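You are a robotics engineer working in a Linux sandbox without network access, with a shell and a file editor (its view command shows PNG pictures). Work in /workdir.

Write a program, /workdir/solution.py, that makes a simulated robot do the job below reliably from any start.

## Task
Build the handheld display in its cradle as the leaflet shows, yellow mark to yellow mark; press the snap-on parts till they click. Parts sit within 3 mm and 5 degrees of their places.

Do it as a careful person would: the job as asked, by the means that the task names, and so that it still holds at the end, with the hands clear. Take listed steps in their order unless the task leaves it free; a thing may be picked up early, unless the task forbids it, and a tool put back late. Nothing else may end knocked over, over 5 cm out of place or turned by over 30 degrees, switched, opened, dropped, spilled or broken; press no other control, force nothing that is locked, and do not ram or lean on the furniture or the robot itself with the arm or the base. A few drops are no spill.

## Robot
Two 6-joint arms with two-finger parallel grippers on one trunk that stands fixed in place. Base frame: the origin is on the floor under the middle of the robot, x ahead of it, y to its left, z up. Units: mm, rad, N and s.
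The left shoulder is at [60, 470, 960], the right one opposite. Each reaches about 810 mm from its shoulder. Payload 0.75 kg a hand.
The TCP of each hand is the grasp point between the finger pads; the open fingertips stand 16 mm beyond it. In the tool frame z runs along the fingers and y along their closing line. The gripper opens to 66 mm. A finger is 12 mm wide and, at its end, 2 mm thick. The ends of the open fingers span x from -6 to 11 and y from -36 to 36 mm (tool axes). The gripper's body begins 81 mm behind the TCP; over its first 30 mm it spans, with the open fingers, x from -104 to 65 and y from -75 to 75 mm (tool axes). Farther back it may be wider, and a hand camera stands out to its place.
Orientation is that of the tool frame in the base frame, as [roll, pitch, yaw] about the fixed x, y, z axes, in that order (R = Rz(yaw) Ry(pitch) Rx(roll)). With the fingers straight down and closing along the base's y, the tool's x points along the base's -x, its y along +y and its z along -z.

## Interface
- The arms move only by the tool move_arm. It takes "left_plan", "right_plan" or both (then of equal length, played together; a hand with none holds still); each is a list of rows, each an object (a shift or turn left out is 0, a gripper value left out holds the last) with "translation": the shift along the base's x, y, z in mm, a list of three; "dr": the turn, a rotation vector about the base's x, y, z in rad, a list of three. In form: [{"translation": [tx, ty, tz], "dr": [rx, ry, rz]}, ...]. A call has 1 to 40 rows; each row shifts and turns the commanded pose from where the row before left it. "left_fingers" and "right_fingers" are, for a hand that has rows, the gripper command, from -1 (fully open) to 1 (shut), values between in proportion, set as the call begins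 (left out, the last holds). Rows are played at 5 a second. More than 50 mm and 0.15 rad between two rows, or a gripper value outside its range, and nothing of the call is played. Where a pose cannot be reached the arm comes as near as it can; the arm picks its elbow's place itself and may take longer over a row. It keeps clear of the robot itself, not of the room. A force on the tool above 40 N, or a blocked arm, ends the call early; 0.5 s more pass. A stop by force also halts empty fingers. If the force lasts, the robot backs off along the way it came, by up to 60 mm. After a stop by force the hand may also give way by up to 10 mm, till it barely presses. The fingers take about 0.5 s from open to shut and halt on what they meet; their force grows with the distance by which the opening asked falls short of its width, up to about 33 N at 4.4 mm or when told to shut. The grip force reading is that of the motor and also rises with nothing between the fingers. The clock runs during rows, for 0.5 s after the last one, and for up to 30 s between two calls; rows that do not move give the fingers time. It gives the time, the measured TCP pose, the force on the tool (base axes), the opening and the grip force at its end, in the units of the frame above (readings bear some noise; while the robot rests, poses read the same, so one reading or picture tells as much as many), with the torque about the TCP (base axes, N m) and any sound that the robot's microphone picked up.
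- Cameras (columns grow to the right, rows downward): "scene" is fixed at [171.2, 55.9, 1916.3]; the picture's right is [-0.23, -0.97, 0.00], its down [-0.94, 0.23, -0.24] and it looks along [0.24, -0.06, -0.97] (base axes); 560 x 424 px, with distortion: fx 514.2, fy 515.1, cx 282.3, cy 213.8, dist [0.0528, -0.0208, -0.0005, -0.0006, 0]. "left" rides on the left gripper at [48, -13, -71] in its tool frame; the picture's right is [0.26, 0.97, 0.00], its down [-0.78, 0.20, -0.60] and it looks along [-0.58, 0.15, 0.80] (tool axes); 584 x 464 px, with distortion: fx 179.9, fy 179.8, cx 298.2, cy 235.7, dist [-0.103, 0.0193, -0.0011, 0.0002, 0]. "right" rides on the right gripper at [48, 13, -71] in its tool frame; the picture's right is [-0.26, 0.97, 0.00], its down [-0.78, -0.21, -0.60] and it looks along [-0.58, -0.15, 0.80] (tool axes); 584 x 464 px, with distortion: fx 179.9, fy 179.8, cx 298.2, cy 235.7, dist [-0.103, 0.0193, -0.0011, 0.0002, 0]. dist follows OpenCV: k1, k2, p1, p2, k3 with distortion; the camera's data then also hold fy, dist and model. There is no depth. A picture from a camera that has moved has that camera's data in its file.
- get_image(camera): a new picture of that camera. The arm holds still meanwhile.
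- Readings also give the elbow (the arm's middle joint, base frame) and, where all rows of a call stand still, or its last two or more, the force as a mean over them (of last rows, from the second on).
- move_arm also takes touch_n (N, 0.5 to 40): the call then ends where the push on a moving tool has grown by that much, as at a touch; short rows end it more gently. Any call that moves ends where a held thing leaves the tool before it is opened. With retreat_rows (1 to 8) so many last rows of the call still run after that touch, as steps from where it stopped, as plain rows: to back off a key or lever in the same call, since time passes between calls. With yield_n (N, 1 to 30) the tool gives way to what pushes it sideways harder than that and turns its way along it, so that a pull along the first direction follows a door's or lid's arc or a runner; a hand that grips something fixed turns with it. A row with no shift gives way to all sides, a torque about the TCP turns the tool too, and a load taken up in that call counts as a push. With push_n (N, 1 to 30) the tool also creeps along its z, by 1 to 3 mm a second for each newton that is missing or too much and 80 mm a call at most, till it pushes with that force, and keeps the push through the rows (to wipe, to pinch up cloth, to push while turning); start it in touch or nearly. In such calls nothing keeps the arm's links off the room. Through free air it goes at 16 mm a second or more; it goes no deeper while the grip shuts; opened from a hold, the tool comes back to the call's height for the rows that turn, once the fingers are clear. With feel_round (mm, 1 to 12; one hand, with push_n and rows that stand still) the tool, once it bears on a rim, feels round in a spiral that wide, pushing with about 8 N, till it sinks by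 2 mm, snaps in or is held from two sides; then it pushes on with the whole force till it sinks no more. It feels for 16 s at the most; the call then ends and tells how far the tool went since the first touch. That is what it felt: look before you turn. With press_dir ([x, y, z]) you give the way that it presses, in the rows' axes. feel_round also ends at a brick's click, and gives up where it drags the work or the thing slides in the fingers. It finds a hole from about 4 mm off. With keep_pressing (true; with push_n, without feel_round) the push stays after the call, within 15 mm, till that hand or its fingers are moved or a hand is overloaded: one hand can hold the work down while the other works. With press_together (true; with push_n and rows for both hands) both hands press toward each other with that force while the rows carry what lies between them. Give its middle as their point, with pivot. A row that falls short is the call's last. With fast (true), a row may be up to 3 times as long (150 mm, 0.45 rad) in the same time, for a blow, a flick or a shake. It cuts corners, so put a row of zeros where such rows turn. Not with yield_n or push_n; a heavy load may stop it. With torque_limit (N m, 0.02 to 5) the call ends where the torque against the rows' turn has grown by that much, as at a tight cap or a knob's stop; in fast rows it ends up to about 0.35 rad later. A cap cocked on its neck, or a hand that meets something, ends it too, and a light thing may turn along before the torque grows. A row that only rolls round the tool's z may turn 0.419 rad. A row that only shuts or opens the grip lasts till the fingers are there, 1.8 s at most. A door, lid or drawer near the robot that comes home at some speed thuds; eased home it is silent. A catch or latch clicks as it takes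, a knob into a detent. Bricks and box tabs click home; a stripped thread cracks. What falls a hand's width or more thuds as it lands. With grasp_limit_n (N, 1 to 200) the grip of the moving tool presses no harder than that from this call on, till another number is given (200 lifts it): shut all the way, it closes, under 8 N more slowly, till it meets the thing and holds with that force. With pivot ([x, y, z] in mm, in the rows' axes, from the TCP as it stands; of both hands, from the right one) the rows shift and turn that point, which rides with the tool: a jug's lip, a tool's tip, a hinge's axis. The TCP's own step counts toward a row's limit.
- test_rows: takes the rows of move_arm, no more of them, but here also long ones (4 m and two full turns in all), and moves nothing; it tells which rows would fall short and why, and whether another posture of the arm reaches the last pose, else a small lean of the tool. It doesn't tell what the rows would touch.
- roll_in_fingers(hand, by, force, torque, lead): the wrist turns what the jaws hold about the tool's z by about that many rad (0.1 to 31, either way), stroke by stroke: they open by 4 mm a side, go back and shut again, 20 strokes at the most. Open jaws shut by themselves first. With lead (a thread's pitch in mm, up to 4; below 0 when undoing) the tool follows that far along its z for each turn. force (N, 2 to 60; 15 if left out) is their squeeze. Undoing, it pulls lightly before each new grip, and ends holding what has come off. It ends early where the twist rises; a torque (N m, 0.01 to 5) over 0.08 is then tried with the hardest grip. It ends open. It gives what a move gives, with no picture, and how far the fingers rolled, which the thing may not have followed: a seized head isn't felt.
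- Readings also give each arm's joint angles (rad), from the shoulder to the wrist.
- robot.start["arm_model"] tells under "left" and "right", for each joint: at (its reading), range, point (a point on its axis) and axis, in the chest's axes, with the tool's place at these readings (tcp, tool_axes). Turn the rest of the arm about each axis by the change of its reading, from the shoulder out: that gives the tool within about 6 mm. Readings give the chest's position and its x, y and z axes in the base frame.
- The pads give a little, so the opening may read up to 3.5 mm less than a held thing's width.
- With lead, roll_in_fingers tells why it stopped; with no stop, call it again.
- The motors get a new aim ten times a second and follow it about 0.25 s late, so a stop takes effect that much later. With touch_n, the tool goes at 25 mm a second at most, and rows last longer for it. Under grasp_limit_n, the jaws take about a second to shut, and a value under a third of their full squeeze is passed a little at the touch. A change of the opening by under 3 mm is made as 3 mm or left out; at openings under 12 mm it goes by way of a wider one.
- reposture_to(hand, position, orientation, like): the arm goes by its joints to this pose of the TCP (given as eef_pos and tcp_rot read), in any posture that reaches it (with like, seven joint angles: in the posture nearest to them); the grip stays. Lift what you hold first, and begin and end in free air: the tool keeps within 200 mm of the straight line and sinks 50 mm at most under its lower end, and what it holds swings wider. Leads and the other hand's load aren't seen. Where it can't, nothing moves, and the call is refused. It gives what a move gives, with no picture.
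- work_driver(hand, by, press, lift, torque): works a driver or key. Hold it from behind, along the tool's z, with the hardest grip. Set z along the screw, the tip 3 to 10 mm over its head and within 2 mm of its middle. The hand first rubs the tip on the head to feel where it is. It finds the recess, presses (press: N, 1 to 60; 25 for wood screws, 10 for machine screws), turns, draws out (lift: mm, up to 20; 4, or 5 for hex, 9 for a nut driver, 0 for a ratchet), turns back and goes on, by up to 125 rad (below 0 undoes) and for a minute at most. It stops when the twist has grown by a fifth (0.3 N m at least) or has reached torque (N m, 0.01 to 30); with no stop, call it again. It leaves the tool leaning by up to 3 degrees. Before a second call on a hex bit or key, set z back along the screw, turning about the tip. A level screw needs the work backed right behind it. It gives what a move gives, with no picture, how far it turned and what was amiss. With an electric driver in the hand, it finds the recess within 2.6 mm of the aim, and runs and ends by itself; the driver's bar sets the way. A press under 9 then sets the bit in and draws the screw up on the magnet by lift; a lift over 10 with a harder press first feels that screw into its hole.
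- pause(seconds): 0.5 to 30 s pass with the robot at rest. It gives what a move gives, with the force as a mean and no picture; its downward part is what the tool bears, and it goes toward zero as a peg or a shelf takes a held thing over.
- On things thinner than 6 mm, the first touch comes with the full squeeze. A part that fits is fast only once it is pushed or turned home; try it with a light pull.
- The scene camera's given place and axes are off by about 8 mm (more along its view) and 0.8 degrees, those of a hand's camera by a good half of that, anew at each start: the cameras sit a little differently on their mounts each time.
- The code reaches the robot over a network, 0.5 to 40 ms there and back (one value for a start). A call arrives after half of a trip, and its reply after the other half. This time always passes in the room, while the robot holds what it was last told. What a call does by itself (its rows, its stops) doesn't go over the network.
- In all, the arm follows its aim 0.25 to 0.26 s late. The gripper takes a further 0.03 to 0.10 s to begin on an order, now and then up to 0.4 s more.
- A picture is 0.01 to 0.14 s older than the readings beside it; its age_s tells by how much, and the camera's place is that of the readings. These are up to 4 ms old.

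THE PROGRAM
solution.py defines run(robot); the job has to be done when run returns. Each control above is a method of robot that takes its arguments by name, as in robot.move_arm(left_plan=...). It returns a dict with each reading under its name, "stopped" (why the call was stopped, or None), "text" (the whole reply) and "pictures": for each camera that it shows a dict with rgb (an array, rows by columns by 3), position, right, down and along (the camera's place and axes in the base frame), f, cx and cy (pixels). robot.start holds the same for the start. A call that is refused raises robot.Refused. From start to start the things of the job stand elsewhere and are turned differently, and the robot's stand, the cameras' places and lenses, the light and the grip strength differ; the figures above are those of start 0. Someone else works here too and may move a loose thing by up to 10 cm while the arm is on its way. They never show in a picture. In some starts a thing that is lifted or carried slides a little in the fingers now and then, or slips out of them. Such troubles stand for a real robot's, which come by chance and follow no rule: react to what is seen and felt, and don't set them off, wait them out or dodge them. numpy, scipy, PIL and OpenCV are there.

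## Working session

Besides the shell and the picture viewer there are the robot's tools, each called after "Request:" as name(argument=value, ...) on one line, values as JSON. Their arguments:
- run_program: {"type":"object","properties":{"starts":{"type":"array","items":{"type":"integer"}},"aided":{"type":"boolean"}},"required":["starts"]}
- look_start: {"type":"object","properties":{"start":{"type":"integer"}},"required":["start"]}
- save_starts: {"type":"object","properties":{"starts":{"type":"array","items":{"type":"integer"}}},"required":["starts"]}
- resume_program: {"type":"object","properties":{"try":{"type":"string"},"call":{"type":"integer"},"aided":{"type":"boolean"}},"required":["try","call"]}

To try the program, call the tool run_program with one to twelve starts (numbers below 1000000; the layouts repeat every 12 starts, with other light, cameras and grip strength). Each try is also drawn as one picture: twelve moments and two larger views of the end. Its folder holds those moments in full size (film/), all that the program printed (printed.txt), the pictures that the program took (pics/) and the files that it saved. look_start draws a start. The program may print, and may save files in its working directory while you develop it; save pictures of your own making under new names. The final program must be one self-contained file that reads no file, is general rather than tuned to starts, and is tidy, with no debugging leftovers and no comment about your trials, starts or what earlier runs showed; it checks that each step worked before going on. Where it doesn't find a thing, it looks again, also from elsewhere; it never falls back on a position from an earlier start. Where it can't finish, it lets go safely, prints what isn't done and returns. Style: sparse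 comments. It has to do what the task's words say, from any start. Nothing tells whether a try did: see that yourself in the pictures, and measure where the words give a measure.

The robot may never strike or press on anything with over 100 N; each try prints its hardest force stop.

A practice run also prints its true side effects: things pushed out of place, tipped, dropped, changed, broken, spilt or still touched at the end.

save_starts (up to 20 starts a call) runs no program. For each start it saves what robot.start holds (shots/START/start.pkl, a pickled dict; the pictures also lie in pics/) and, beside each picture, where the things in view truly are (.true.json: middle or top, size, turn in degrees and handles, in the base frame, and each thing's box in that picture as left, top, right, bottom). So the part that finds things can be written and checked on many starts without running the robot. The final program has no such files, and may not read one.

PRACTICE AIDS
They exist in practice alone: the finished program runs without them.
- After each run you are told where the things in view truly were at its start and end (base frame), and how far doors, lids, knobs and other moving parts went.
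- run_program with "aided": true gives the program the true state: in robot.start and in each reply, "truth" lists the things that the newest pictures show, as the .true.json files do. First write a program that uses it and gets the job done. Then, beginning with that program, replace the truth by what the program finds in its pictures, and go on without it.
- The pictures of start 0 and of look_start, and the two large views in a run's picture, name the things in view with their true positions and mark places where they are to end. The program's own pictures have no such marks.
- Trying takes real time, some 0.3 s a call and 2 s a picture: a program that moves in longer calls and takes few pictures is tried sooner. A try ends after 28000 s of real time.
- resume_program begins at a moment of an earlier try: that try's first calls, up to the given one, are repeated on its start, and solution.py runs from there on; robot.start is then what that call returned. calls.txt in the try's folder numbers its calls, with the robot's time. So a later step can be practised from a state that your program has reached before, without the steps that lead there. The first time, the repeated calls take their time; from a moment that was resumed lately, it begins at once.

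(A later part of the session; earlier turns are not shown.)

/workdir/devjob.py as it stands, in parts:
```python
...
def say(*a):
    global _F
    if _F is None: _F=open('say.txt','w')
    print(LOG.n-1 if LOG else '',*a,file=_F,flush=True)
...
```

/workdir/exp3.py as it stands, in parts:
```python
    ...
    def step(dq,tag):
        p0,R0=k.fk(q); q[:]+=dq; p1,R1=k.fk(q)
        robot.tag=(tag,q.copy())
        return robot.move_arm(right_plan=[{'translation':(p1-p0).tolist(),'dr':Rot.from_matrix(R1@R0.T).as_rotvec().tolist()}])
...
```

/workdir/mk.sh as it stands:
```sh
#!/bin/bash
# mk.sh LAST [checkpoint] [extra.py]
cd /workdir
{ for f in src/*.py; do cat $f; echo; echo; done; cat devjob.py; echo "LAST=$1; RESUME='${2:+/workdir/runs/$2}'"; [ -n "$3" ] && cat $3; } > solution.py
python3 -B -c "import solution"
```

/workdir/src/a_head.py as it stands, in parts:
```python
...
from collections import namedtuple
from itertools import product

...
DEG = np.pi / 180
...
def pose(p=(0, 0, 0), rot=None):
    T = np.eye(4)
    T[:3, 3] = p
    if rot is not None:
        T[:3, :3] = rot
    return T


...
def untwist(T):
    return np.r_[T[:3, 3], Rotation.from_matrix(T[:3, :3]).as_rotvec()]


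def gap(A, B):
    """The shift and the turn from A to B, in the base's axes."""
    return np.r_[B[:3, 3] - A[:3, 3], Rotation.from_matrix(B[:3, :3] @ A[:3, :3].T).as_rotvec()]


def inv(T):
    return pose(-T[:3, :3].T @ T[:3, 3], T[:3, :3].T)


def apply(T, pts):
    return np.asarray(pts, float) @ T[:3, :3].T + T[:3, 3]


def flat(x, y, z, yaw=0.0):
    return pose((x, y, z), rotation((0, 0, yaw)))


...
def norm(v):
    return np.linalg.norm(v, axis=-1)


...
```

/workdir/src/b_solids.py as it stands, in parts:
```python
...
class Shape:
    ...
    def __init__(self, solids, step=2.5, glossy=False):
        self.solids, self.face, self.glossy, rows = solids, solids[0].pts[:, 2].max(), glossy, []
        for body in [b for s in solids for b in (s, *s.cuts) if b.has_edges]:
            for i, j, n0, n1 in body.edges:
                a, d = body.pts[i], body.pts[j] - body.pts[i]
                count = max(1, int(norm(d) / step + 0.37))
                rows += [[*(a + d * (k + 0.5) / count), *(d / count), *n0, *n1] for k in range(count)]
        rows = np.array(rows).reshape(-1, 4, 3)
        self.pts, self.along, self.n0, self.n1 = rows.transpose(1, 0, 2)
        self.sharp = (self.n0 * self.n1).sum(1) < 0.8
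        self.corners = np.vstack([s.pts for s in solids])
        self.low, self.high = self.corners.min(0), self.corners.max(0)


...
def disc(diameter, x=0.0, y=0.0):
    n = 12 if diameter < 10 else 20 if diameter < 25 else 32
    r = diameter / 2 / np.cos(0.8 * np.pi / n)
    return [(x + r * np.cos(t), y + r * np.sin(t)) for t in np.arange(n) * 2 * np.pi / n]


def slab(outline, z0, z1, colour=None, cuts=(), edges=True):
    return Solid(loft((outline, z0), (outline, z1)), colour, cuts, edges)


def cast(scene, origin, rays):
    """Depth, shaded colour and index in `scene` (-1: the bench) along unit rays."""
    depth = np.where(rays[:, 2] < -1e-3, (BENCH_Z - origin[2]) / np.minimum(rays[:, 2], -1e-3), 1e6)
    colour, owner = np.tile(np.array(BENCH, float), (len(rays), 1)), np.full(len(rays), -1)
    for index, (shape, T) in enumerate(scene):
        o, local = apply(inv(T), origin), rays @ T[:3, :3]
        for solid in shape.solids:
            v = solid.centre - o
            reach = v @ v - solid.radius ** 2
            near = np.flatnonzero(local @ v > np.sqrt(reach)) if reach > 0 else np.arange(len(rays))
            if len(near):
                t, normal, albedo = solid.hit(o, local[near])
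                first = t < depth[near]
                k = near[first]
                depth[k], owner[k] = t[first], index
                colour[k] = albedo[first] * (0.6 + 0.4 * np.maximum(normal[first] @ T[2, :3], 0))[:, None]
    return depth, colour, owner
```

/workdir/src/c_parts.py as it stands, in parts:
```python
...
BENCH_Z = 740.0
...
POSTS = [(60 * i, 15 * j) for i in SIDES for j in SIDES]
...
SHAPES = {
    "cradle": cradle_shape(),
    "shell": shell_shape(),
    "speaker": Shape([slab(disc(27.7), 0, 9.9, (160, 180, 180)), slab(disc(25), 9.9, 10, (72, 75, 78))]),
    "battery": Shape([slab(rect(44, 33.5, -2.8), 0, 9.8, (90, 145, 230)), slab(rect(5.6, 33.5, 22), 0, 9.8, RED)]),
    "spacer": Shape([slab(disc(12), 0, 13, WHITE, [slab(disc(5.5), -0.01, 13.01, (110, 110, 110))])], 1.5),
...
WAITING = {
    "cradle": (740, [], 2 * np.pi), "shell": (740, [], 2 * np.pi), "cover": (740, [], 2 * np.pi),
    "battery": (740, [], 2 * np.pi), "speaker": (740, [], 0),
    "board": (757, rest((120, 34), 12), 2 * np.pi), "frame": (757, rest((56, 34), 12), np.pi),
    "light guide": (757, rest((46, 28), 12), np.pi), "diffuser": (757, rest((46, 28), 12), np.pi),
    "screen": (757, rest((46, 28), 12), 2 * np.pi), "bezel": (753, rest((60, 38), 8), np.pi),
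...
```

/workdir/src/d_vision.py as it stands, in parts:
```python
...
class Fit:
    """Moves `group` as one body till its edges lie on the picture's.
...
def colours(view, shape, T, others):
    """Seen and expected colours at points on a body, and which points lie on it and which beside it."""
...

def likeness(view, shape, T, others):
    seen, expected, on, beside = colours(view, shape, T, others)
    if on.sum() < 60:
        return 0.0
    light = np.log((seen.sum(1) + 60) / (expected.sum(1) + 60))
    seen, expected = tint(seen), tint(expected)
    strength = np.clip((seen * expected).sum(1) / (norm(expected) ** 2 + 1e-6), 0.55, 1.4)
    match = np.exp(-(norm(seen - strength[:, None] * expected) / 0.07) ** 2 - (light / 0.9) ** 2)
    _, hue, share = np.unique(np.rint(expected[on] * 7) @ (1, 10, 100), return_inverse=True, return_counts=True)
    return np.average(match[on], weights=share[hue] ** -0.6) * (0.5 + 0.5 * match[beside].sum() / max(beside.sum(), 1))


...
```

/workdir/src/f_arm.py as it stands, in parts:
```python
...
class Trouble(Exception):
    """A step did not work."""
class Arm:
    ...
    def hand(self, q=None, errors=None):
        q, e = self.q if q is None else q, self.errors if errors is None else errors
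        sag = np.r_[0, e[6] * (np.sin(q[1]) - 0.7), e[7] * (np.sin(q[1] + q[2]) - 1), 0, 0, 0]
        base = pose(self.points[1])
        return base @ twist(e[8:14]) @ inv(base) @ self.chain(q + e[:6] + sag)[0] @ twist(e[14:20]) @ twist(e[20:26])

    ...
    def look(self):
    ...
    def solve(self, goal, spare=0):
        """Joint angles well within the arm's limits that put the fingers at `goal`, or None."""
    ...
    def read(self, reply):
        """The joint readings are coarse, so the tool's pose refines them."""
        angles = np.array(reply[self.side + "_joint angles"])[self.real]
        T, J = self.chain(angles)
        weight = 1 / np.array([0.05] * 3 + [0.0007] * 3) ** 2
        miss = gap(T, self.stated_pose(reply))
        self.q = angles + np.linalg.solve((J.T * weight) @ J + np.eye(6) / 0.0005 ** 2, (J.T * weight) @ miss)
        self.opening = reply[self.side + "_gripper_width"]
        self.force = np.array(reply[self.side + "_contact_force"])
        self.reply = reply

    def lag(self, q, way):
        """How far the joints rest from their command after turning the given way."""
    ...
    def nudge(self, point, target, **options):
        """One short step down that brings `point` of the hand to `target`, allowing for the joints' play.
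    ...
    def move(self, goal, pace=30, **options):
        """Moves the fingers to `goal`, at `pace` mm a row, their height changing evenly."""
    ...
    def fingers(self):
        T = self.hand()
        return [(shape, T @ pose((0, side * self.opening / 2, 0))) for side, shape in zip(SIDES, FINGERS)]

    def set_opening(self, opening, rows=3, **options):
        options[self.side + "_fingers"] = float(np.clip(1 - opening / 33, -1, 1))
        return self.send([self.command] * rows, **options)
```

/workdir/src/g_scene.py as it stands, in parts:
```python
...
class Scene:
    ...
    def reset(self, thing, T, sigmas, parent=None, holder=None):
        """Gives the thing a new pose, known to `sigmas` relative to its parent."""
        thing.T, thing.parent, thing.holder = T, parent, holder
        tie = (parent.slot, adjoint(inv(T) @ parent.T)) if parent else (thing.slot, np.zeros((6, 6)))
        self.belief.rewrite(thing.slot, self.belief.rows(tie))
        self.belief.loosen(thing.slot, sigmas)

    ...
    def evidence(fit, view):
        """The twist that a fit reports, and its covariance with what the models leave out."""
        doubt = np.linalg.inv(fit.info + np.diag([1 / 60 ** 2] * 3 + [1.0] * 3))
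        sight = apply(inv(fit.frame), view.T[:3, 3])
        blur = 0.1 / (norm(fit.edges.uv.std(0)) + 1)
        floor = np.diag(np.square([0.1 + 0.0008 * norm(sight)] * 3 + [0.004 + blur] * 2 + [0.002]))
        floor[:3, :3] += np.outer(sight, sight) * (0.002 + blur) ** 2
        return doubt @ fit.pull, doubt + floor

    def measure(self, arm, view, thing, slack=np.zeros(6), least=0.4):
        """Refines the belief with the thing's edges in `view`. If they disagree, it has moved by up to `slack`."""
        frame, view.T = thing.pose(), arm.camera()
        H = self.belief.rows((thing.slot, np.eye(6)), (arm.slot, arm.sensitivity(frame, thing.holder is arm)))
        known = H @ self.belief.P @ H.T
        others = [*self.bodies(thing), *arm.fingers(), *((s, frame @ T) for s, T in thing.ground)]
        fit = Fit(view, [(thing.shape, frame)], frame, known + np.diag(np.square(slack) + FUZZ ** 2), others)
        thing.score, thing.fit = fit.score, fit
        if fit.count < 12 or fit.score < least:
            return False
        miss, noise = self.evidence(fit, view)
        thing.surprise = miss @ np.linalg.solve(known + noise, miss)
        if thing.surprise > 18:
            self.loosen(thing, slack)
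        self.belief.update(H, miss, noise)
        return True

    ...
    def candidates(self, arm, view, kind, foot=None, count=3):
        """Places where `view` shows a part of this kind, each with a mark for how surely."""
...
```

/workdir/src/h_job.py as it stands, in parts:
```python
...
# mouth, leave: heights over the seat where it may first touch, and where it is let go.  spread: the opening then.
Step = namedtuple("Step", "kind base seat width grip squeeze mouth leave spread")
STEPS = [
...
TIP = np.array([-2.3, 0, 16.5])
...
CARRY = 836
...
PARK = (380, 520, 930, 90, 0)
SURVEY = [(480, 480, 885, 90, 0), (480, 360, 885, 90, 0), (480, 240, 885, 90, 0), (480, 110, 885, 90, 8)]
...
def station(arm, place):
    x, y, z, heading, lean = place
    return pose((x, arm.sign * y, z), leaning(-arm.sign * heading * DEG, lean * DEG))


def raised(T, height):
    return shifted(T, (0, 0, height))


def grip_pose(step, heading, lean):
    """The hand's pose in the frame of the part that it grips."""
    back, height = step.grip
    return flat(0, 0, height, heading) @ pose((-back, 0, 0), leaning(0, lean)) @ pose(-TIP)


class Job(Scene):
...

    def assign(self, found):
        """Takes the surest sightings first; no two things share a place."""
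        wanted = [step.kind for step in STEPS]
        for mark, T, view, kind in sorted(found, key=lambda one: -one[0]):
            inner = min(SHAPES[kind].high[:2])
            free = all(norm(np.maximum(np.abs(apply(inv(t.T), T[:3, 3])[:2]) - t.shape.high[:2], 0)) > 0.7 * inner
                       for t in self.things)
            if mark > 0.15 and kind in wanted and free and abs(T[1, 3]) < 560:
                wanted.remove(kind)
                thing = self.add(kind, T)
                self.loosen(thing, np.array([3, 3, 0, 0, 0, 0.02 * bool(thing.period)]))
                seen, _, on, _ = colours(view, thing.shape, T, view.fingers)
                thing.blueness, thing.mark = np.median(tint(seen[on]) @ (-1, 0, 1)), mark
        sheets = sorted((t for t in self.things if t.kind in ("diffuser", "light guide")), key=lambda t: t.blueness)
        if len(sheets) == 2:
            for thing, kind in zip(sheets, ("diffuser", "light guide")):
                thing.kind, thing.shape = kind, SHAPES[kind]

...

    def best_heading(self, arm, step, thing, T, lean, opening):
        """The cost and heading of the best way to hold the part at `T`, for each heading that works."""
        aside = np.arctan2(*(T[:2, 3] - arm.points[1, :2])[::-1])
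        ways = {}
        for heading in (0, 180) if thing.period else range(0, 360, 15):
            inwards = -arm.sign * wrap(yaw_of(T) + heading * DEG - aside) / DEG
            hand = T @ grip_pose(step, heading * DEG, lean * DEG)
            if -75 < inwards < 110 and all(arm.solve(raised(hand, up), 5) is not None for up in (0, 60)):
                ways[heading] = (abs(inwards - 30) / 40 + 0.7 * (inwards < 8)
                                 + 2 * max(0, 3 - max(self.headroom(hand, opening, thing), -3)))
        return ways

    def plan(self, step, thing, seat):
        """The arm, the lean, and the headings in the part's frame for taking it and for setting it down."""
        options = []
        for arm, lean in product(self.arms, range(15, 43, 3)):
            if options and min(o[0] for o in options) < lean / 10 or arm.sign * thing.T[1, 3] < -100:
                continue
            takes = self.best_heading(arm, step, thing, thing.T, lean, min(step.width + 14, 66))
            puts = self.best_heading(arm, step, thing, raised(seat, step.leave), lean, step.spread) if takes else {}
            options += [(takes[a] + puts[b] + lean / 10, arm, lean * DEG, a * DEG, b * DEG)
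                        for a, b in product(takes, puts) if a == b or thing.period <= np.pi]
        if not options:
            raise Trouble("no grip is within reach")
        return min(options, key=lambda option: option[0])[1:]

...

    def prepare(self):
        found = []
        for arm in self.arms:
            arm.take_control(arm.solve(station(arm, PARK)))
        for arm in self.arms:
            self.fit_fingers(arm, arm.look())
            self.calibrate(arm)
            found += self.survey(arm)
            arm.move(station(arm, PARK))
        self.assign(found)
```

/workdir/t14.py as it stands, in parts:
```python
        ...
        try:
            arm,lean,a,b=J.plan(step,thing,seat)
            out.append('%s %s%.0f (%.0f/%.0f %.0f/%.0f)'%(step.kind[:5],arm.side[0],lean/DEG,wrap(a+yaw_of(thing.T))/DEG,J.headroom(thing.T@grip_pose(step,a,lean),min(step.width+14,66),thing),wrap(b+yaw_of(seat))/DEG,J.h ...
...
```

View /workdir/tmp/a.png

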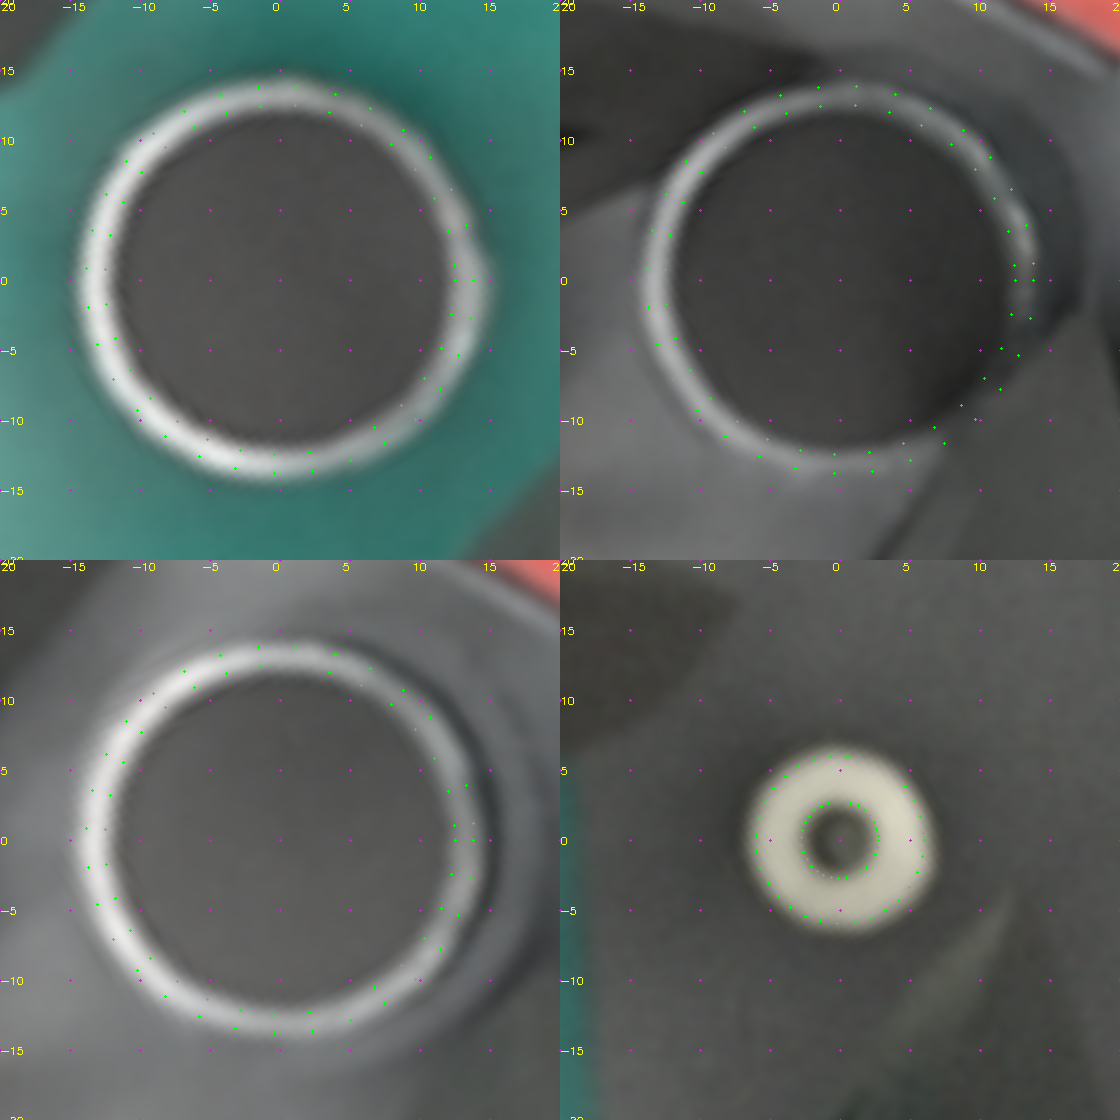

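```bash
cd /workdir && python3 - <<'E'
def sub(f,*pairs):
    s=open(f).read()
    for a,b in pairs:
        assert a in s,(f,a)
        s=s.replace(a,b)
    open(f,'w').write(s)
sub('src/c_parts.py',("slab(disc(27.7), 0, 9.9, (160, 180, 180)), slab(disc(25), 9.9","slab(disc(28), 0, 9.9, (190, 200, 200)), slab(disc(24.3), 9.9"))
sub('src/a_head.py',("from itertools","from copy import copy\nfrom itertools"))
sub('src/b_solids.py',("self.solids, self.face, self.glossy, rows = solids, solids[0].pts[:, 2].max(), glossy, []","self.solids, self.face, self.glossy, self.light, rows = solids, solids[0].pts[:, 2].max(), glossy, 1.0, []"),
 ("albedo[first] * (0.6","shape.light * albedo[first] * (0.6"))
sub('src/d_vision.py',("def likeness(",'''def shaded(view, shape, T, others):
    """The shape as dim as it looks in the shadow of the fingers."""
    seen, expected, on, _ = colours(view, shape, T, others)
    shape = copy(shape)
    if on.sum() > 60:
        shape.light = np.clip(np.median(seen[on].sum(1) / expected[on].sum(1)), 0.2, 1)
    return shape


def likeness('''))
sub('src/g_scene.py',("blur = 0.1 /","blur = 0.25 /"),("[0.004 + blur] * 2","[0.003 + 0.6 * blur] * 2"),("(0.002 + blur) ** 2","(0.001 + blur) ** 2"),
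 ("        fit = Fit(view, [(thing.shape, frame)], frame,","        shape = shaded(view, thing.shape, frame, others) if thing.holder else thing.shape\n        fit = Fit(view, [(shape, frame)], frame,"))
sub('src/f_arm.py',('''        self.force = np.array(reply[self.side + "_contact_force"])
''','''        self.force = np.array(reply[self.side + "_contact_force"])
        # The shoulder's torque alone tells the upward push; the elbow's friction stays out of it.
        self.push = np.r_[self.force, 1000 * np.array(reply[self.side + "_ft_torque"])] @ J[:, 1] / J[2, 1]
'''))
s=open('src/h_job.py').read()
a=s.index("    def plan(");b=s.index("    def prepare(")
s=s[:a]+'''    def plan(self, step, thing):
        """The arm, the lean, and the headings in the part's frame for taking it and for setting it down."""
        options, seat = [], raised(self.seat(step), step.leave)
        # At a lean of 30 degrees the camera looks straight down on the fingertips.
        for lean, arm in product(sorted(range(9, 43, 3), key=lambda lean: abs(lean - 31)), self.arms):
            cost = abs(lean - 31) / 4
            if any(option[0] < cost + 1 for option in options) or arm.sign * thing.T[1, 3] < -100:
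                continue
            takes = self.headings(arm, step, thing, thing.T, lean, min(step.width + 14, 66))
            puts = self.headings(arm, step, thing, seat, lean, step.spread) if takes else {}
            options += [(takes[a] + puts[b] + cost, arm, lean * DEG, a * DEG, b * DEG)
                        for a, b in product(takes, puts) if a == b or thing.period <= np.pi]
        if not options:
            raise Trouble("no grip on the %s is within reach" % thing.kind)
        return min(options, key=lambda option: option[0])[1:]

    # ---- handling

    def travel(self, arm, goal):
        """Up, across, and down on to `goal`."""
        start = arm.hand()
        far = norm(gap(start, goal)[:2]) > 25
        level = max(CARRY if far else 0, goal[2, 3] + 10)
        if start[2, 3] < level - 4:
            arm.move(raised(start, level - start[2, 3]), pace=15)
        if far:
            arm.move(raised(goal, level - goal[2, 3]))
        arm.move(goal, pace=8)

    def inspect(self, arm, *things):
        """Takes a picture and measures these things in it. Returns whether the first was found."""
        view = arm.look()
        marks = [self.built[kind] for kind in ("cradle", "shell", "board", "frame") if kind in self.built]
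        near = norm(gap(arm.hand(), marks[0].T)[:2]) < 130
        for mark in marks if near else ():
            if mark not in things:
                self.measure(arm, view, mark, self.slack(mark))
        return [self.measure(arm, view, thing, self.slack(thing)) for thing in things][0]

    @staticmethod
    def slack(thing):
        turn = 0.02 * bool(thing.period)
        if thing.holder:
            return np.array([1, 0.3, 0.7, 0.02, 0.02, turn])
        return np.array([1, 1, 0, 0, 0, turn]) * (0 if thing.kind == "cradle" else 0.5 if thing.parent else 3)

    @staticmethod
    def lower(arm, point, target, mouth, leeway):
        """Comes down in short steps till `point` of the hand is at `target`; lines up before it passes `mouth`.

        Returns the height that is left if something is in the way.
        """
        free, waits = [arm.push], 0
        for _ in range(25):
            miss = apply(arm.hand(), point) - target
            height, pressing = miss[2], arm.push - np.median(free)
            say("   nudge", miss, "push %.1f" % arm.push, "F", arm.force)
            if height < 0.4 or pressing > 3.5:
                break
            drop = min(height, 2.8)
            if height > mouth + 1:
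                free.append(arm.push)
            if mouth + 0.3 < height < mouth + 3.5 and norm(miss[:2]) > leeway and waits < 4:
                drop, waits = max(0.3, (height - mouth - 1) / 2), waits + 1
            arm.nudge(point, target + (0, 0, height - drop))
        return height

    def find(self, thing, arm):
        """Looks for a thing that is not where it was: first near by, then all over the bench."""
        last = thing.pose()[:3, 3]
        thing.holder, thing.parent, thing.T = None, None, flat(*last[:2], 0)
        usual = WAITING[thing.kind][0]
        arm.set_opening(66)
        near = pose((*last[:2], 880), arm.hand()[:3, :3])
        spots = [(arm, near)] if arm.solve(near) is not None else []
        spots += [(a, station(a, place)) for a in sorted(self.arms, key=lambda a: a is not arm) for place in SURVEY]
        for arm, spot in spots:
            self.make_way(arm)
            self.travel(arm, spot)
            view = arm.look()
            found = [one for foot in (None, BENCH_Z + 2)[:1 + (usual > 744)]
                     for one in self.candidates(arm, view, thing.kind, foot, 6) if self.vacant(thing.kind, one[1], thing)]
            say("  find", [(round(m, 2), T[:3, 3]) for m, T, _ in found])
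            mark, T, _ = max(found, key=lambda one: one[0], default=(0, None, None))
            if mark > 0.25:
                thing.ground = WAITING[thing.kind][1] if T[2, 3] == usual else []
                self.reset(thing, T, np.array([2, 2, 0.4 if T[2, 3] == usual else 2, 0.003, 0.003, 0.03 if thing.period else 1e-4]))
                return
        raise Trouble("the %s is nowhere to be seen" % thing.kind)

    def make_way(self, arm):
        for other in self.arms:
            if other is not arm and abs(other.hand()[1, 3]) < 500:
                self.travel(other, station(other, PARK))

    def check_hold(self, arm, step, thing):
        if not -4 < arm.opening - step.width < 2.5:
            raise Trouble("the %s is not in the fingers" % thing.kind)

    def take(self, arm, step, thing, heading, lean):
        grip = grip_pose(step, heading, lean)
        clear = max(thing.shape.face - step.grip[1], 0)
        self.travel(arm, raised(thing.T @ grip, clear + 35))
        arm.set_opening(min(step.width + 14, 66))
        if not self.inspect(arm, thing):
            raise Trouble("the %s is not where it was" % thing.kind)
        arm.move(raised(thing.T @ grip, clear + 10), pace=8)
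        if not self.inspect(arm, thing):
            raise Trouble("the %s is not where it was" % thing.kind)
        self.lower(arm, TIP, apply(thing.T @ grip, TIP), 0, 1)
        arm.set_opening(0, rows=10, grasp_limit_n=step.squeeze)
        say("  gripped", arm.opening, arm.reply[arm.side + "_grip_force"], arm.force)
        self.check_hold(arm, step, thing)
        T = inv(arm.hand()) @ thing.T @ flat(0, 0, 0, gap(thing.T @ grip, arm.hand())[5])
        T[1, 3] = 0
        thing.ground = []
        self.reset(thing, T, np.array([0.6, 0.6, 0.5, 0.015, 0.015, 0.015 if thing.period else 1e-4]), holder=arm)
        arm.move(raised(arm.hand(), CARRY - arm.hand()[2, 3]), pace=12)
        self.check_hold(arm, step, thing)

    def seat(self, step):
        return self.built[step.base].T @ pose(step.seat)

    def put(self, arm, step, thing, turn):
        def place():
            return self.seat(step) @ flat(0, 0, 0, turn)

        def goal(height):
            return raised(place() @ inv(thing.T), height)

        def report(word):
            say("  " + word, untwist(inv(place()) @ thing.pose()) * [1, 1, 1, 1e3, 1e3, 1e3])

        if step.width < 25:
            self.travel(arm, pose((*apply(self.built["cradle"].T, (30, -80, 0))[:2], CARRY), goal(0)[:3, :3]))
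            self.check_hold(arm, step, thing)
            self.inspect(arm, thing)
        self.travel(arm, goal(step.mouth + 30))
        self.check_hold(arm, step, thing)
        self.inspect(arm, thing)
        for attempt in range(5):
            self.travel(arm, goal(step.mouth + 10))
            self.check_hold(arm, step, thing)
            self.inspect(arm, thing)
            report("hover")
            left = self.lower(arm, thing.T[:3, 3], place()[:3, 3] + (0, 0, step.leave), step.mouth - step.leave, 0.6)
            self.check_hold(arm, step, thing)
            self.inspect(arm, thing)
            report("down")
            if left < step.short:
                break
        else:
            raise Trouble("the %s does not go in" % thing.kind)
        arm.set_opening(step.spread, rows=5)
        self.reset(thing, place(), np.array([0.5, 0.5, 0.3, 0.005, 0.005, 0.01 if thing.period else 1e-4]), parent=self.built[step.base])
        arm.move(raised(arm.hand(), max(step.mouth - step.leave, 5) + 22), pace=8)
        self.inspect(arm, thing)
        report("left")
        self.built[step.kind] = thing

    def fit(self, step):
        thing = next(t for t in self.things if t.kind == step.kind and not t.parent)
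        for attempt in range(4):
            arm, lean, taking, putting = self.plan(step, thing)
            say(step.kind, arm.side, np.array([lean, taking, putting]) / DEG)
            self.make_way(arm)
            try:
                self.take(arm, step, thing, taking, lean)
                return self.put(arm, step, thing, putting - taking)
            except Trouble as trouble:
                say("TROUBLE", trouble)
                if thing.holder and arm.opening > step.width - 4:
                    raise
                self.find(thing, arm)

'''+s[b:]
s=s.replace("def best_heading","def headings")
s=s.replace('''            inner = min(SHAPES[kind].high[:2])
            free = all(norm(np.maximum(np.abs(apply(inv(t.T), T[:3, 3])[:2]) - t.shape.high[:2], 0)) > 0.7 * inner
                       for t in self.things)
            if mark > 0.15 and kind in wanted and free and abs(T[1, 3]) < 560:
''','''            if mark > 0.15 and kind in wanted and self.vacant(kind, T):
''').replace('''    def assign(''','''    def vacant(self, kind, T, without=None):
        """Whether a part of this kind could lie at `T` without sharing its place with a known thing."""
        gaps = [norm(np.maximum(np.abs(apply(inv(t.T), T[:3, 3])[:2]) - t.shape.high[:2], 0))
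                for t in self.things if t is not without]
        return abs(T[1, 3]) < 560 and min(gaps) > 0.7 * min(SHAPES[kind].high[:2])

    def assign(''')
a=s.index("Step = namedtuple");b=s.index("TIP = ")
s=s[:a]+'''Step = namedtuple("Step", "kind base seat width grip squeeze mouth leave short spread")
STEPS = [
    Step("shell", "cradle", (0, 0, 10), 57.7, (0, 5), 25, 10.5, 0, 2.5, 66),
    Step("speaker", "shell", (30.2, 0, 3.1), 27.7, (1, 5), 20, 3.5, 0, 2.2, 35),
    Step("battery", "shell", (-20, 0, 3.1), 33.5, (2, 4), 20, 2.5, 0, 1.8, 39),
    *(Step("spacer", "shell", (*post, 3.1), 12, (1, 7.5), 20, 21, 7, 8, 20) for post in POSTS),
    Step("board", "shell", (0, 0, 16.1), 46, (0, -2), 20, 8, 1, 2.5, 52),
    Step("frame", "board", (-20, 0, 1.6), 46, (22, 6.5), 16, 4.6, 0, 2, 54),
    Step("light guide", "frame", (0, 0, 5.5), 40, (0, -0.7), 7, 6.3, 0.3, 2.5, 46),
    Step("diffuser", "frame", (0, 0, 8.5), 40, (0, -2), 4, 3.3, 0.3, 1.5, 46),
    Step("screen", "frame", (0, 0, 9.5), 40, (0, -1.5), 6, 2.3, 0.3, 1.2, 46),
    Step("bezel", "frame", (0, 0, 7.8), 50.4, (1, 0.5), 12, 4, 0, 3, 58),
    Step("cover", "shell", (0, 0, 12.8), 58, (0, 8), 25, 18, 0, 4, 66),
    Step("red cap", "board", (27, 16, 19.5), 12.8, (1, 5), 20, 5, 0, 4, 19),
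    Step("yellow cap", "board", (27, 0, 19.5), 12.8, (1, 5), 20, 5, 0, 4, 19),
    Step("green cap", "board", (27, -16, 19.5), 12.8, (1, 5), 20, 5, 0, 4, 19),
    Step("knob", "board", (54, 0, 19.5), 21.5, (1, 7), 20, 9, 0, 6, 28)]

'''+s[b:]
open('src/h_job.py','w').write(s)
open('edit.py','w').write('''def sub(f,*pairs):
    import glob
    f=glob.glob('/workdir/src/%s_*.py'%f)[0] if len(f)==1 else f
    s=open(f).read()
    for a,b in pairs:
        assert s.count(a)>=1,(f,a)
        s=s.replace(a,b)
    open(f,'w').write(s)
def cut(f,a,b,new):
    import glob
    f=glob.glob('/workdir/src/%s_*.py'%f)[0] if len(f)==1 else f
    s=open(f).read();i=s.index(a);j=s.index(b,i) if b else len(s)
    open(f,'w').write(s[:i]+new+s[j:])
''')
E
sed -i 's/arm,lean,a,b=J.plan(step,thing,seat)/arm,lean,a,b=J.plan(step,thing)/' t14.py; python3 t14.py 0; ./mk.sh 9 020_start109/cp_3.pkl; grep CHECKP runs/020_start109/say.txt
```

```text
0 7s shell r30 (69/5 90/5); speak r30 (43/5 75/2); batte r30 (96/4 90/0); space r30 (48/14 60/3); space r33 (48/14 75/3); space r30 (48/14 60/3); space r30 (33/14 75/3); board l30 (-100/15 -90/2); frame l30 (-102/24 -90/11); light l27 (-105/16 -90/3); diffu l30 (-102/15 -90/3); scree l30 (-99/16 -90/5); bezel l30 (-102/14 -90/13); cover r30 (78/8 90/21); red c r30 (48/11 60/3); yello r30 (48/11 15/6); green r30 (45/11 15/6); knob r30 (33/13 75/8)
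46 CHECKPOINT 0
80 CHECKPOINT 1
113 CHECKPOINT 2
145 CHECKPOINT 3
```

Request:
resume_program(try="020_start109", call=145, aided=true)

```text
start 109: the program ran to its end; ended at 553 s after 221 calls; force stops 0; side effects: none; picture: runs/021_start109/film.png
truly, at the start (base frame, mm): back shell middle [367.0, -188.0, 752.0], turned -75.0 degrees; round speaker middle [514.0, -385.0, 745.0], turned -105.0 degrees; white spacer middle [628.0, -217.0, 752.0], turned -86.0 degrees; white spacer middle [631.0, -269.0, 752.0], turned -86.0 degrees; white spacer middle [634.0, -320.0, 752.0], turned -86.0 degrees; white spacer middle [637.0, -372.0, 752.0], turned -86.0 degrees; circuit board middle [401.0, 339.0, 771.0], turned -74.0 degrees; light guide middle [474.0, 400.0, 758.0], turned -79.0 degrees; diffuser middle [496.0, 311.0, 757.0], turned -76.0 degrees; black screen middle [518.0, 221.0, 758.0], turned -73.0 degrees; battery middle [462.0, -358.0, 745.0], turned -94.0 degrees; backlight frame middle [436.0, 198.0, 763.0], turned -76.0 degrees; steel bezel middle [578.0, 331.0, 756.0], turned -76.0 degrees; front cover middle [525.0, -208.0, 751.0], turned -97.0 degrees; red key cap middle [677.0, -213.0, 752.0], turned -86.0 degrees; yellow key cap middle [681.0, -265.0, 752.0], turned -86.0 degrees
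truly, at the end (base frame, mm): back shell middle [500.0, -11.0, 762.0], turned -90.0 degrees; circuit board middle [501.0, -11.0, 781.0], turned -90.0 degrees; light guide middle [474.0, 400.0, 758.0], turned -79.0 degrees; diffuser middle [496.0, 311.0, 757.0], turned -76.0 degrees; black screen middle [518.0, 221.0, 758.0], turned -73.0 degrees; backlight frame middle [500.0, 9.0, 776.0], turned -91.0 degrees; steel bezel middle [578.0, 331.0, 756.0], turned -76.0 degrees; front cover middle [525.0, -208.0, 751.0], turned -97.0 degrees; red key cap middle [674.0, -213.0, 752.0], turned -87.0 degrees; yellow key cap middle [677.0, -265.0, 752.0], turned -86.0 degrees; green key cap middle [681.0, -317.0, 752.0], turned -86.0 degrees; black wheel cap middle [685.0, -369.0, 754.0], turned -86.0 degrees; panel holder middle [496.0, 311.0, 748.0], turned -76.0 degrees; display leaflet middle [826.0, 2.0, 873.0], turned -90.0 degrees; peg holder middle [654.0, -292.0, 745.0], turned -86.0 degrees; bench scale middle [335.0, -910.0, 778.0], turned 90.0 degrees
```

```bash
cd /workdir; grep -v "see cradle" runs/021_start109/say.txt | cut -c1-90 | sed 's/  */ /g' | head -230
```

```text
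145 CHECKPOINT 3
145 spacer right [ 30. 45. 150.]
150 see spacer OK 0.85 n32 s1 [ 1.6 1. 0.8 -0.1 -1.1 0.2]
152 see spacer OK 0.87 n34 s2 [ 0.4 -0.2 1.3 -1.4 -2.7 -0.3]
152 nudge [-0.7 -0.1 14.7] push -1.1 F [-8.4 -1.6 1.8]
153 nudge [-0.9 -0.2 12.2] push -0.5 F [-9.8 -2.2 3. ]
154 nudge [-0.5 0.1 9.9] push -1.3 F [-10.2 -1. 2.3]
155 nudge [-0.5 0.1 6.3] push -0.6 F [-10.1 -1.9 3. ]
156 nudge [0.3 0.4 3.8] push -0.3 F [-9.6 -2.2 3.2]
157 nudge [0.6 0.5 0.5] push -0.1 F [-9.8 -1.9 3.6]
158 nudge [1.1 0.6 0.2] push 3.0 F [6.2 1.2 1.2]
159 gripped 11.0 19.0 [4.7 0.3 1.6]
164 see shell OK 0.53 n654 s1 [-0.1 -0. 0.1 2.2 -0.1 -2. ]
164 see spacer OK 0.67 n29 s0 [-0.1 0.2 0.1 -3.9 5.7 0. ]
167 see shell NO 0.22 n181 s0 [-0.2 -0.2 -0.1 0. -0.2 1.4]
167 see spacer NO 0.21 n31 s0 [ 1.5 0.2 0.1 -4.5 6.5 0. ]
169 see shell NO 0.32 n214 s0 [ 0.2 -0.2 -0. 0.2 0.2 2.8]
169 see spacer NO 0.20 n29 s0 [ 0.1 -0. 0. 0.1 0.2 0. ]
169 hover [-1. -0.2 31.1 2.5 -1.6 1.6]
169 nudge [-0.9 -0.5 24.1] push 3.0 F [2.6 3.8 2.2]
170 nudge [-1.4 -1. 19.2] push 1.9 F [-1.6 -2.4 2.9]
171 nudge [-0.2 0.5 16. ] push -2.3 F [-10.7 -10.9 1.3]
172 nudge [ 0.7 0.9 13.2] push -1.6 F [-11.1 -11.8 2.3]
173 nudge [ 1.4 1.4 13.5] push 3.1 F [2.8 3.6 2.3]
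174 nudge [ 1.5 1.4 13. ] push 3.2 F [2.6 4.4 2.2]
175 nudge [ 0.5 0.4 10.5] push 3.1 F [4.6 4.9 1.7]
176 nudge [0.7 0.3 9.2] push 2.9 F [3.5 4.5 1.7]
177 nudge [1.1 0.4 7.3] push 1.7 F [-0.9 -0.9 2.3]
178 nudge [ 0.3 -0.5 2.7] push 0.7 F [-6.1 -6.7 3.3]
179 nudge [ 0.2 -0.7 0.1] push 0.7 F [-5.7 -7.7 3.6]
180 see shell OK 0.41 n251 s4 [ 0.4 0.2 0.3 -0.3 2.1 -4.7]
180 see spacer NO 0.13 n15 s0 [-0.2 0.1 -0. -3.1 -1.5 -0. ]
180 down [-0.3 -0.4 6.9 -6.4 8.4 4.2]
183 see shell NO 0.28 n260 s0 [-0.4 -0.3 -0. -0. -1. -1.3]
183 see spacer OK 0.78 n25 s2 [ 0.3 0.3 0.3 -0.8 -0.2 -0.1]
183 left [ 0.2 0.3 0. -0.4 0.2 -0. ]
183 CHECKPOINT 4
183 spacer right [ 30. 60. 150.]
188 see spacer OK 0.85 n34 s1 [ 0.2 0.6 0.6 -0.4 -1.3 0.1]
190 see spacer OK 0.85 n38 s2 [ 0.3 -0.2 1. -1.1 -2.8 -0.1]
190 nudge [ 0.2 -0.2 14.7] push 3.3 F [3.5 0. 2.5]
191 nudge [ 0.4 0.3 13.3] push 3.5 F [ 3.8 -0.1 2.7]
192 nudge [-0.2 0.3 11. ] push 2.7 F [3.4 0.5 1.9]
193 nudge [-0.3 0.4 8.8] push 3.7 F [ 4.1 -0.2 2.9]
194 nudge [-0.5 0.8 5.7] push 3.1 F [3.4 0.9 2.3]
195 nudge [-0.6 0.6 3.1] push 3.6 F [2.3 0.3 3.2]
196 nudge [-1.8 0.5 -1.2] push 1.9 F [-1.3 -0.2 2.6]
197 gripped 10.4 18.0 [-2. -1.5 5.2]
202 see shell OK 0.52 n645 s1 [-0.1 -0. 0.1 1.6 0.1 -1. ]
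202 see spacer OK 0.57 n28 s2 [ 0.2 0.9 0.1 -10.4 4.7 0. ]
205 see shell OK 0.59 n77 s7 [-0.5 -0.2 0.2 0.7 0.2 0.3]
205 see spacer OK 0.41 n27 s1 [ 0.1 0.2 -0.1 -4.3 5.8 -0. ]
207 see shell NO 0.38 n82 s0 [-0.4 -0.1 -0. 0.3 -0.8 2.2]
207 see spacer NO 0.23 n27 s0 [ 0. 0. -0. -0.5 0.3 -0. ]
207 hover [ 0.5 1.5 33.3 3.8 -0.6 1.9]
207 nudge [ 0.5 1.4 26.3] push 3.9 F [3.4 4.1 2.9]
208 nudge [-0.7 0.6 23.1] push 3.0 F [4.7 4.2 1.9]
209 nudge [ 0.2 0. 21.4] push 4.5 F [3.2 3.9 3.6]
210 nudge [ 0.2 -0. 18.9] push 3.4 F [3.3 2.9 2.6]
211 nudge [ 0.3 0. 16.7] push 3.1 F [4. 3.7 2.1]
212 nudge [ 0.4 -0.1 14.2] push 3.8 F [3.1 3.4 3. ]
213 nudge [ 0.2 0. 12.1] push 2.5 F [2.6 2.6 1.9]
214 nudge [-0.2 -0.8 9. ] push 3.9 F [4. 4.9 2.6]
215 nudge [-0.9 -1. 4.8] push -3.2 F [-13.7 -13. 1.5]
216 nudge [-0.2 -0.5 1.4] push -2.5 F [-13. -13.5 2.3]
217 nudge [-0.5 -0.5 0.2] push -2.5 F [-12.7 -13.4 2.4]
218 see shell OK 0.47 n115 s5 [ 0.3 -0.4 0. -0.8 -1.6 -6.7]
218 see spacer NO 0.22 n18 s0 [ 0. 0.1 -0.1 -4.2 -0.8 -0. ]
218 down [-0.2 -0.4 7.1 -3.3 8.4 4.9]
221 see shell OK 0.40 n190 s13 [-0.3 1.1 -0.3 0.4 -1.5 -0.8]
221 see spacer OK 0.86 n17 s2 [-0.1 0.4 0.3 -0.1 -0.2 0.1]
221 left [-0. 0.2 0. -0.2 0. 0. ]
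221 CHECKPOINT 5
221 spacer right [ 30. 45. 150.]
226 see spacer OK 0.85 n37 s2 [-4.3 1.8 0.8 -1.9 -2.1 0.1]
228 see spacer OK 0.88 n38 s2 [ 0.3 0.1 1.5 -3.4 -3.6 0.2]
228 nudge [-0.7 -1.2 15.7] push 3.7 F [ 3.8 -0.5 2.8]
229 nudge [-1.3 -0.4 13.7] push 3.2 F [ 2.9 -0.7 2.6]
230 nudge [-1.5 0.8 10.3] push -0.4 F [-11.3 -1.4 3. ]
231 nudge [0.4 0.6 8.1] push 0.1 F [-7.1 -0.3 2.5]
232 nudge [-0.1 0.4 5.5] push 0.6 F [-6.7 0.1 3.1]
233 nudge [-0.3 -0.3 2.4] push -0.4 F [-7.8 -0.4 2.4]
234 nudge [-0.1 -0.5 -0.4] push -0.7 F [-10.5 -0.9 3.2]
235 gripped 11.0 19.4 [-7.4 0.2 1.6]
240 see shell OK 0.55 n612 s6 [-0. 0.8 0.2 1.4 -0.6 -0.2]
240 see spacer OK 0.54 n28 s1 [-0.1 0.5 0. -0.8 12.8 0. ]
243 see shell OK 0.42 n557 s2 [-0.2 0.4 -0.1 -1.2 -0. -0.8]
243 see spacer NO 0.18 n29 s0 [ 1.7 -0.3 -0.2 9.1 3.9 -0. ]
245 see shell OK 0.42 n561 s2 [-0.3 0.3 0.2 -0.7 0.7 0.3]
245 see spacer NO 0.32 n29 s0 [ 1.3 -0.1 -0.2 2.6 -1.8 -0. ]
245 hover [ 0.8 -0.7 31.1 0.1 -0.9 -4.7]
245 nudge [ 1. -0.5 24.1] push 3.4 F [1.2 1.9 3.1]
246 nudge [-0.4 1.4 21.9] push 2.6 F [2.1 0.3 2.5]
247 nudge [-1.2 0.9 18.5] push 2.5 F [-1.3 -0.1 3.1]
248 nudge [-0.4 0.2 14.3] push 3.2 F [0. 0.8 3.4]
249 nudge [-0. 0.3 12.4] push 3.6 F [-0.6 0.7 3.9]
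250 nudge [-0. -0.2 9.1] push 3.1 F [-0.4 -0.3 3.6]
251 nudge [ 0.4 -0.6 6.4] push 3.3 F [0.3 0.4 3.5]
252 nudge [-0.1 -1.1 2.9] push 0.1 F [-3.4 -3.4 1.9]
253 nudge [-0.1 -0.6 -0.2] push 2.2 F [-1.4 -1.7 3.2]
254 see shell OK 0.41 n577 s4 [ 0.1 0.4 0.5 -0.4 -1.8 0.4]
254 see spacer NO 0.18 n17 s0 [-0.1 -0. -0. 0.4 -0.8 -0. ]
254 down [-0.3 -0.6 6.7 -2. 3.9 -9.3]
257 see shell OK 0.42 n600 s7 [ 0.4 -0.7 -0.4 0. -0.8 1.6]
257 see spacer OK 0.83 n23 s3 [-0.2 -0.8 0.3 -0.1 -0.4 0. ]
257 left [-0.2 -0.4 0. 0.3 -0.2 -0. ]
257 CHECKPOINT 6
257 spacer right [ 30. 45. 165.]
262 see spacer OK 0.86 n35 s1 [-0.8 0.9 0.7 -1. -1.6 0.2]
264 see spacer OK 0.87 n35 s1 [ 0.1 -0.2 1. -0.9 -1.8 0. ]
264 nudge [-0.7 0.4 14.2] push 3.0 F [ 0.6 -0.6 3.2]
265 nudge [-0.8 0.5 11.5] push 2.3 F [ 0.6 -0.3 2.4]
266 nudge [-0.9 0.5 9. ] push 1.4 F [ 0.1 -0.4 1.7]
267 nudge [-1. 0.5 6.3] push 2.1 F [ 0.1 -0.9 2.5]
268 nudge [-1.2 0.7 3.4] push 1.6 F [-0.2 -0.5 2. ]
269 nudge [-1.5 0.3 2.1] push 2.2 F [-1.9 -0.8 3. ]
270 nudge [0.3 0.3 2. ] push -2.0 F [-11.5 -3.7 1.6]
271 nudge [1. 0.8 0.7] push -1.5 F [-11.8 -3.8 2.3]
272 nudge [1. 0.8 0.6] push 1.1 F [-0.3 0. 1.3]
273 nudge [ 0. 0.3 -0.5] push 2.8 F [6.6 1.4 0.9]
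274 gripped 11.0 19.7 [ 1.4 -0.2 1.5]
279 see shell OK 0.54 n581 s1 [ 0.1 -0.3 0.1 1.9 0.8 -1.1]
279 see spacer OK 0.59 n29 s1 [-0.4 0.1 -0.1 -0.8 3.1 0. ]
282 see shell OK 0.52 n430 s3 [ 0.1 -0.6 -0.3 -0.1 -2.2 3.2]
282 see spacer NO 0.36 n28 s0 [ 0. 0. -0.1 -1. 9.2 0. ]
284 see shell OK 0.44 n426 s2 [ 0.2 -0.1 0.1 -0.5 0.2 5.1]
284 see spacer NO 0.32 n28 s0 [ 0.2 -0. -0.1 0.1 -2.9 -0. ]
284 hover [ 0.5 -0.5 30.7 -3. 0.6 -1.6]
284 nudge [ 0.7 -0.2 23.7] push 3.2 F [2.2 2.3 2.7]
285 nudge [ 0.5 -0.2 21.2] push 3.5 F [2.2 2.1 3. ]
286 nudge [-0.1 0.3 19. ] push 3.5 F [3.8 1.6 2.7]
287 nudge [-0.6 0.4 16.3] push 3.4 F [2.9 1.4 2.8]
288 nudge [-0.5 0.1 15.8] push 3.4 F [0.8 1. 2.9]
289 nudge [-1.2 -0.5 12.4] push 1.6 F [-2.3 -1.8 2.7]
290 nudge [-0.8 -0.4 9.7] push 2.5 F [1.7 0.1 2.4]
291 nudge [-0.9 -0.4 5.9] push 2.5 F [-0.4 -0.8 3.1]
292 nudge [-0.6 0. 2.1] push -1.7 F [-11. -8.3 2.2]
293 nudge [-0.4 0.8 0. ] push -0.9 F [-9.1 -7.1 2.4]
294 see shell OK 0.42 n447 s7 [-0.5 -0. 0.3 -0.1 -0. 7.9]
294 see spacer NO 0.20 n21 s0 [-0. 0.1 0.1 -1.8 -0.1 0. ]
294 down [-0.3 0.7 6.9 -3.4 11.6 -6.8]
297 see shell OK 0.45 n482 s9 [-0.8 0.6 -0.3 -0.5 -0.5 1.9]
297 see spacer OK 0.89 n15 s1 [-0. 0.2 0.2 -0.4 0. -0. ]
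297 left [ 0. 0.1 0. -0.1 0.1 0. ]
297 CHECKPOINT 7
297 board left [30. 0. 0.]
304 see board OK 0.76 n609 s2 [ 5.6 -2.3 0. -0.1 -0.9 -9.9]
306 see board OK 0.71 n615 s1 [-0.3 0.1 -0.4 -0.2 0. 1.4]
306 nudge [ 0.2 0.4 14.2] push 2.8 F [0. 0.7 3. ]
307 nudge [-0.3 -0.2 11.3] push 4.5 F [2.5 1.9 3.6]
308 nudge [-0.5 -0.6 8.5] push 3.3 F [1.7 1.1 2.6]
309 nudge [ 1.2 -0.7 5.9] push -1.1 F [-7.4 0.3 2.4]
310 nudge [ 0.6 -0.4 3.3] push -0.3 F [-6.5 -0.6 2.9]
311 nudge [0.7 0.1 1.5] push 1.0 F [-5.4 0. 3.8]
312 nudge [ 0.9 -0. 0.2] push 1.1 F [-4.2 -0.3 3.5]
313 gripped 45.0 18.7 [-4.6 0.8 2.7]
317 see shell OK 0.47 n42 s3 [-0.2 0.5 0.2 -0.7 -0.1 0.6]
317 see board OK 0.69 n610 s0 [ 0.2 -0.1 0.2 5.1 -1.4 -0. ]
319 see shell OK 0.42 n43 s1 [-0.1 0.3 0.2 -0.1 0.2 0.1]
319 see board OK 0.68 n611 s0 [ 0.1 -0. -0.2 1.5 3.3 -0.2]
319 hover [-0.1 1.6 19. 4.6 5.3 4.7]
319 nudge [ 1.7 0.1 18. ] push 1.1 F [-6. 2.9 2.9]
320 nudge [-0.8 0.5 12.6] push 2.4 F [ 8. -5.7 0.2]
321 nudge [-0.7 -0.4 13.5] push -0.9 F [-12.6 9.4 2.8]
322 nudge [ 0.6 -1. 13. ] push 0.9 F [-1.6 1.2 1.6]
323 nudge [ 0. -0. 9.7] push 2.4 F [ 5.2 -4.2 1. ]
324 nudge [0.2 0.5 9.2] push 0.1 F [-5.9 3.6 1.9]
325 nudge [-0.3 0. 5.6] push -1.6 F [-10.6 9.1 2.2]
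326 nudge [ 0.3 -1. 5.4] push 0.2 F [-5. 5.1 2.2]
327 nudge [ 0.2 -1.1 3.3] push 2.3 F [-2.8 1.8 3.4]
328 nudge [-0.7 -0.4 -0.2] push 6.6 F [ 7.6 -5.9 4.3]
329 see shell OK 0.43 n283 s4 [ 0.2 0.3 0.6 1.1 -1.2 -3.9]
329 see board OK 0.63 n557 s0 [-0. -0. 0.2 -3.1 -2.2 0.6]
329 down [ 0.3 -0.7 0.8 5.1 -4.7 -1.1]
332 see shell OK 0.44 n296 s2 [ 0.1 -0.2 0.3 0.2 0.1 -2.5]
332 see board OK 0.67 n566 s2 [ 0.1 -0.4 0.8 0.3 0.1 -0.6]
332 left [ 0.1 -0.4 0.2 0.2 -0.1 -0.5]
332 CHECKPOINT 8
332 frame left [ 30. 180. 0.]
337 see frame OK 0.70 n164 s4 [ -3.6 4.2 1.2 1.2 0.7 -10.1]
339 see frame OK 0.51 n228 s0 [ 0.2 -0.1 0.3 0.3 0.1 -2.2]
339 nudge [ 0.9 -0.8 16.2] push 3.4 F [ 2. -0.7 2.8]
340 nudge [-0.1 0.1 12.8] push 2.4 F [-0.9 0. 2.7]
341 nudge [ 0.1 0.3 10.6] push 3.3 F [ 1. -0.9 3. ]
342 nudge [ 0.1 -0. 8.7] push 2.6 F [ 0.1 -0.4 2.7]
343 nudge [0.1 1. 5.7] push 1.8 F [-0.7 0.1 1.9]
344 nudge [-1.5 0.6 2. ] push 2.6 F [-2. 1.3 3.7]
345 nudge [-1.8 0.1 0.4] push 2.4 F [-1.7 1. 3.4]
346 gripped 45.0 15.0 [0.5 0.9 4.9]
350 see shell OK 0.48 n180 s3 [ 0.1 -0.6 0.1 0.7 -0.2 1.1]
350 see board OK 0.65 n151 s1 [0.1 0.1 0.4 0.7 0.1 0.3]
350 see frame NO 0.37 n213 s0 [ -0.9 -0.2 -0.2 -0.4 -16. 10.7]
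352 see shell OK 0.52 n228 s1 [ 0.1 -0.3 -0.1 0.9 -1.5 0.5]
352 see board OK 0.69 n296 s1 [-0.1 0.1 0.3 1. -4.4 1.2]
352 see frame OK 0.43 n186 s3 [-0.9 -0.2 -0.5 -3.8 -7.6 8.9]
352 hover [-0.8 -0.2 14. -2.6 -5.9 2.1]
352 nudge [ 0.2 -0.7 14. ] push 3.3 F [ 3. -1.4 2.8]
353 nudge [-0.8 0.5 9.6] push 0.5 F [-4.5 2.6 1.9]
354 nudge [ 0.7 -0. 8.8] push 2.5 F [ 2. -0.4 2.3]
355 nudge [-0. 0.7 6.1] push 2.2 F [-1.5 1.5 2.9]
356 nudge [-0.2 -0.2 6. ] push 3.2 F [ 2.3 -0.8 2.8]
357 nudge [-0.6 -0.4 4.4] push 3.0 F [ 3.1 -2. 2.3]
358 nudge [-1.1 -0.5 2.7] push 4.3 F [-0.3 1.4 4.7]
359 nudge [-0.1 -1.1 2.6] push 1.2 F [-13.2 8.4 4.9]
360 nudge [ 0.2 -1.1 2.5] push 3.5 F [-9.6 6.5 6.4]
361 nudge [ 0.3 -0.9 2. ] push 3.8 F [-11. 7.9 7.4]
362 nudge [ 1.3 -1. 1.9] push 9.5 F [ 3. -1.1 9. ]
363 see shell OK 0.48 n242 s3 [ 0.6 -0. -0.2 0.2 -0.5 -1. ]
363 see board OK 0.67 n348 s12 [ 0.9 0.4 0.3 0.1 -2.8 -1.1]
363 see frame OK 0.45 n186 s1 [-0.2 0. -0.4 -3.8 -1.1 2.1]
363 down [-0.5 -1.1 1.8 -5.3 -2.4 1. ]
366 see shell OK 0.48 n281 s2 [ 0.4 0.1 -0. -0. -1.3 -3.5]
366 see board OK 0.68 n367 s7 [ 0.7 0.2 0.3 -0.2 -2.9 1.8]
366 see frame OK 0.53 n185 s4 [ 0.6 -0.4 0.2 0.8 1.8 -17.3]
366 left [ 0.4 -0.3 -0. 0.2 0.8 -14.3]
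366 CHECKPOINT 9
```

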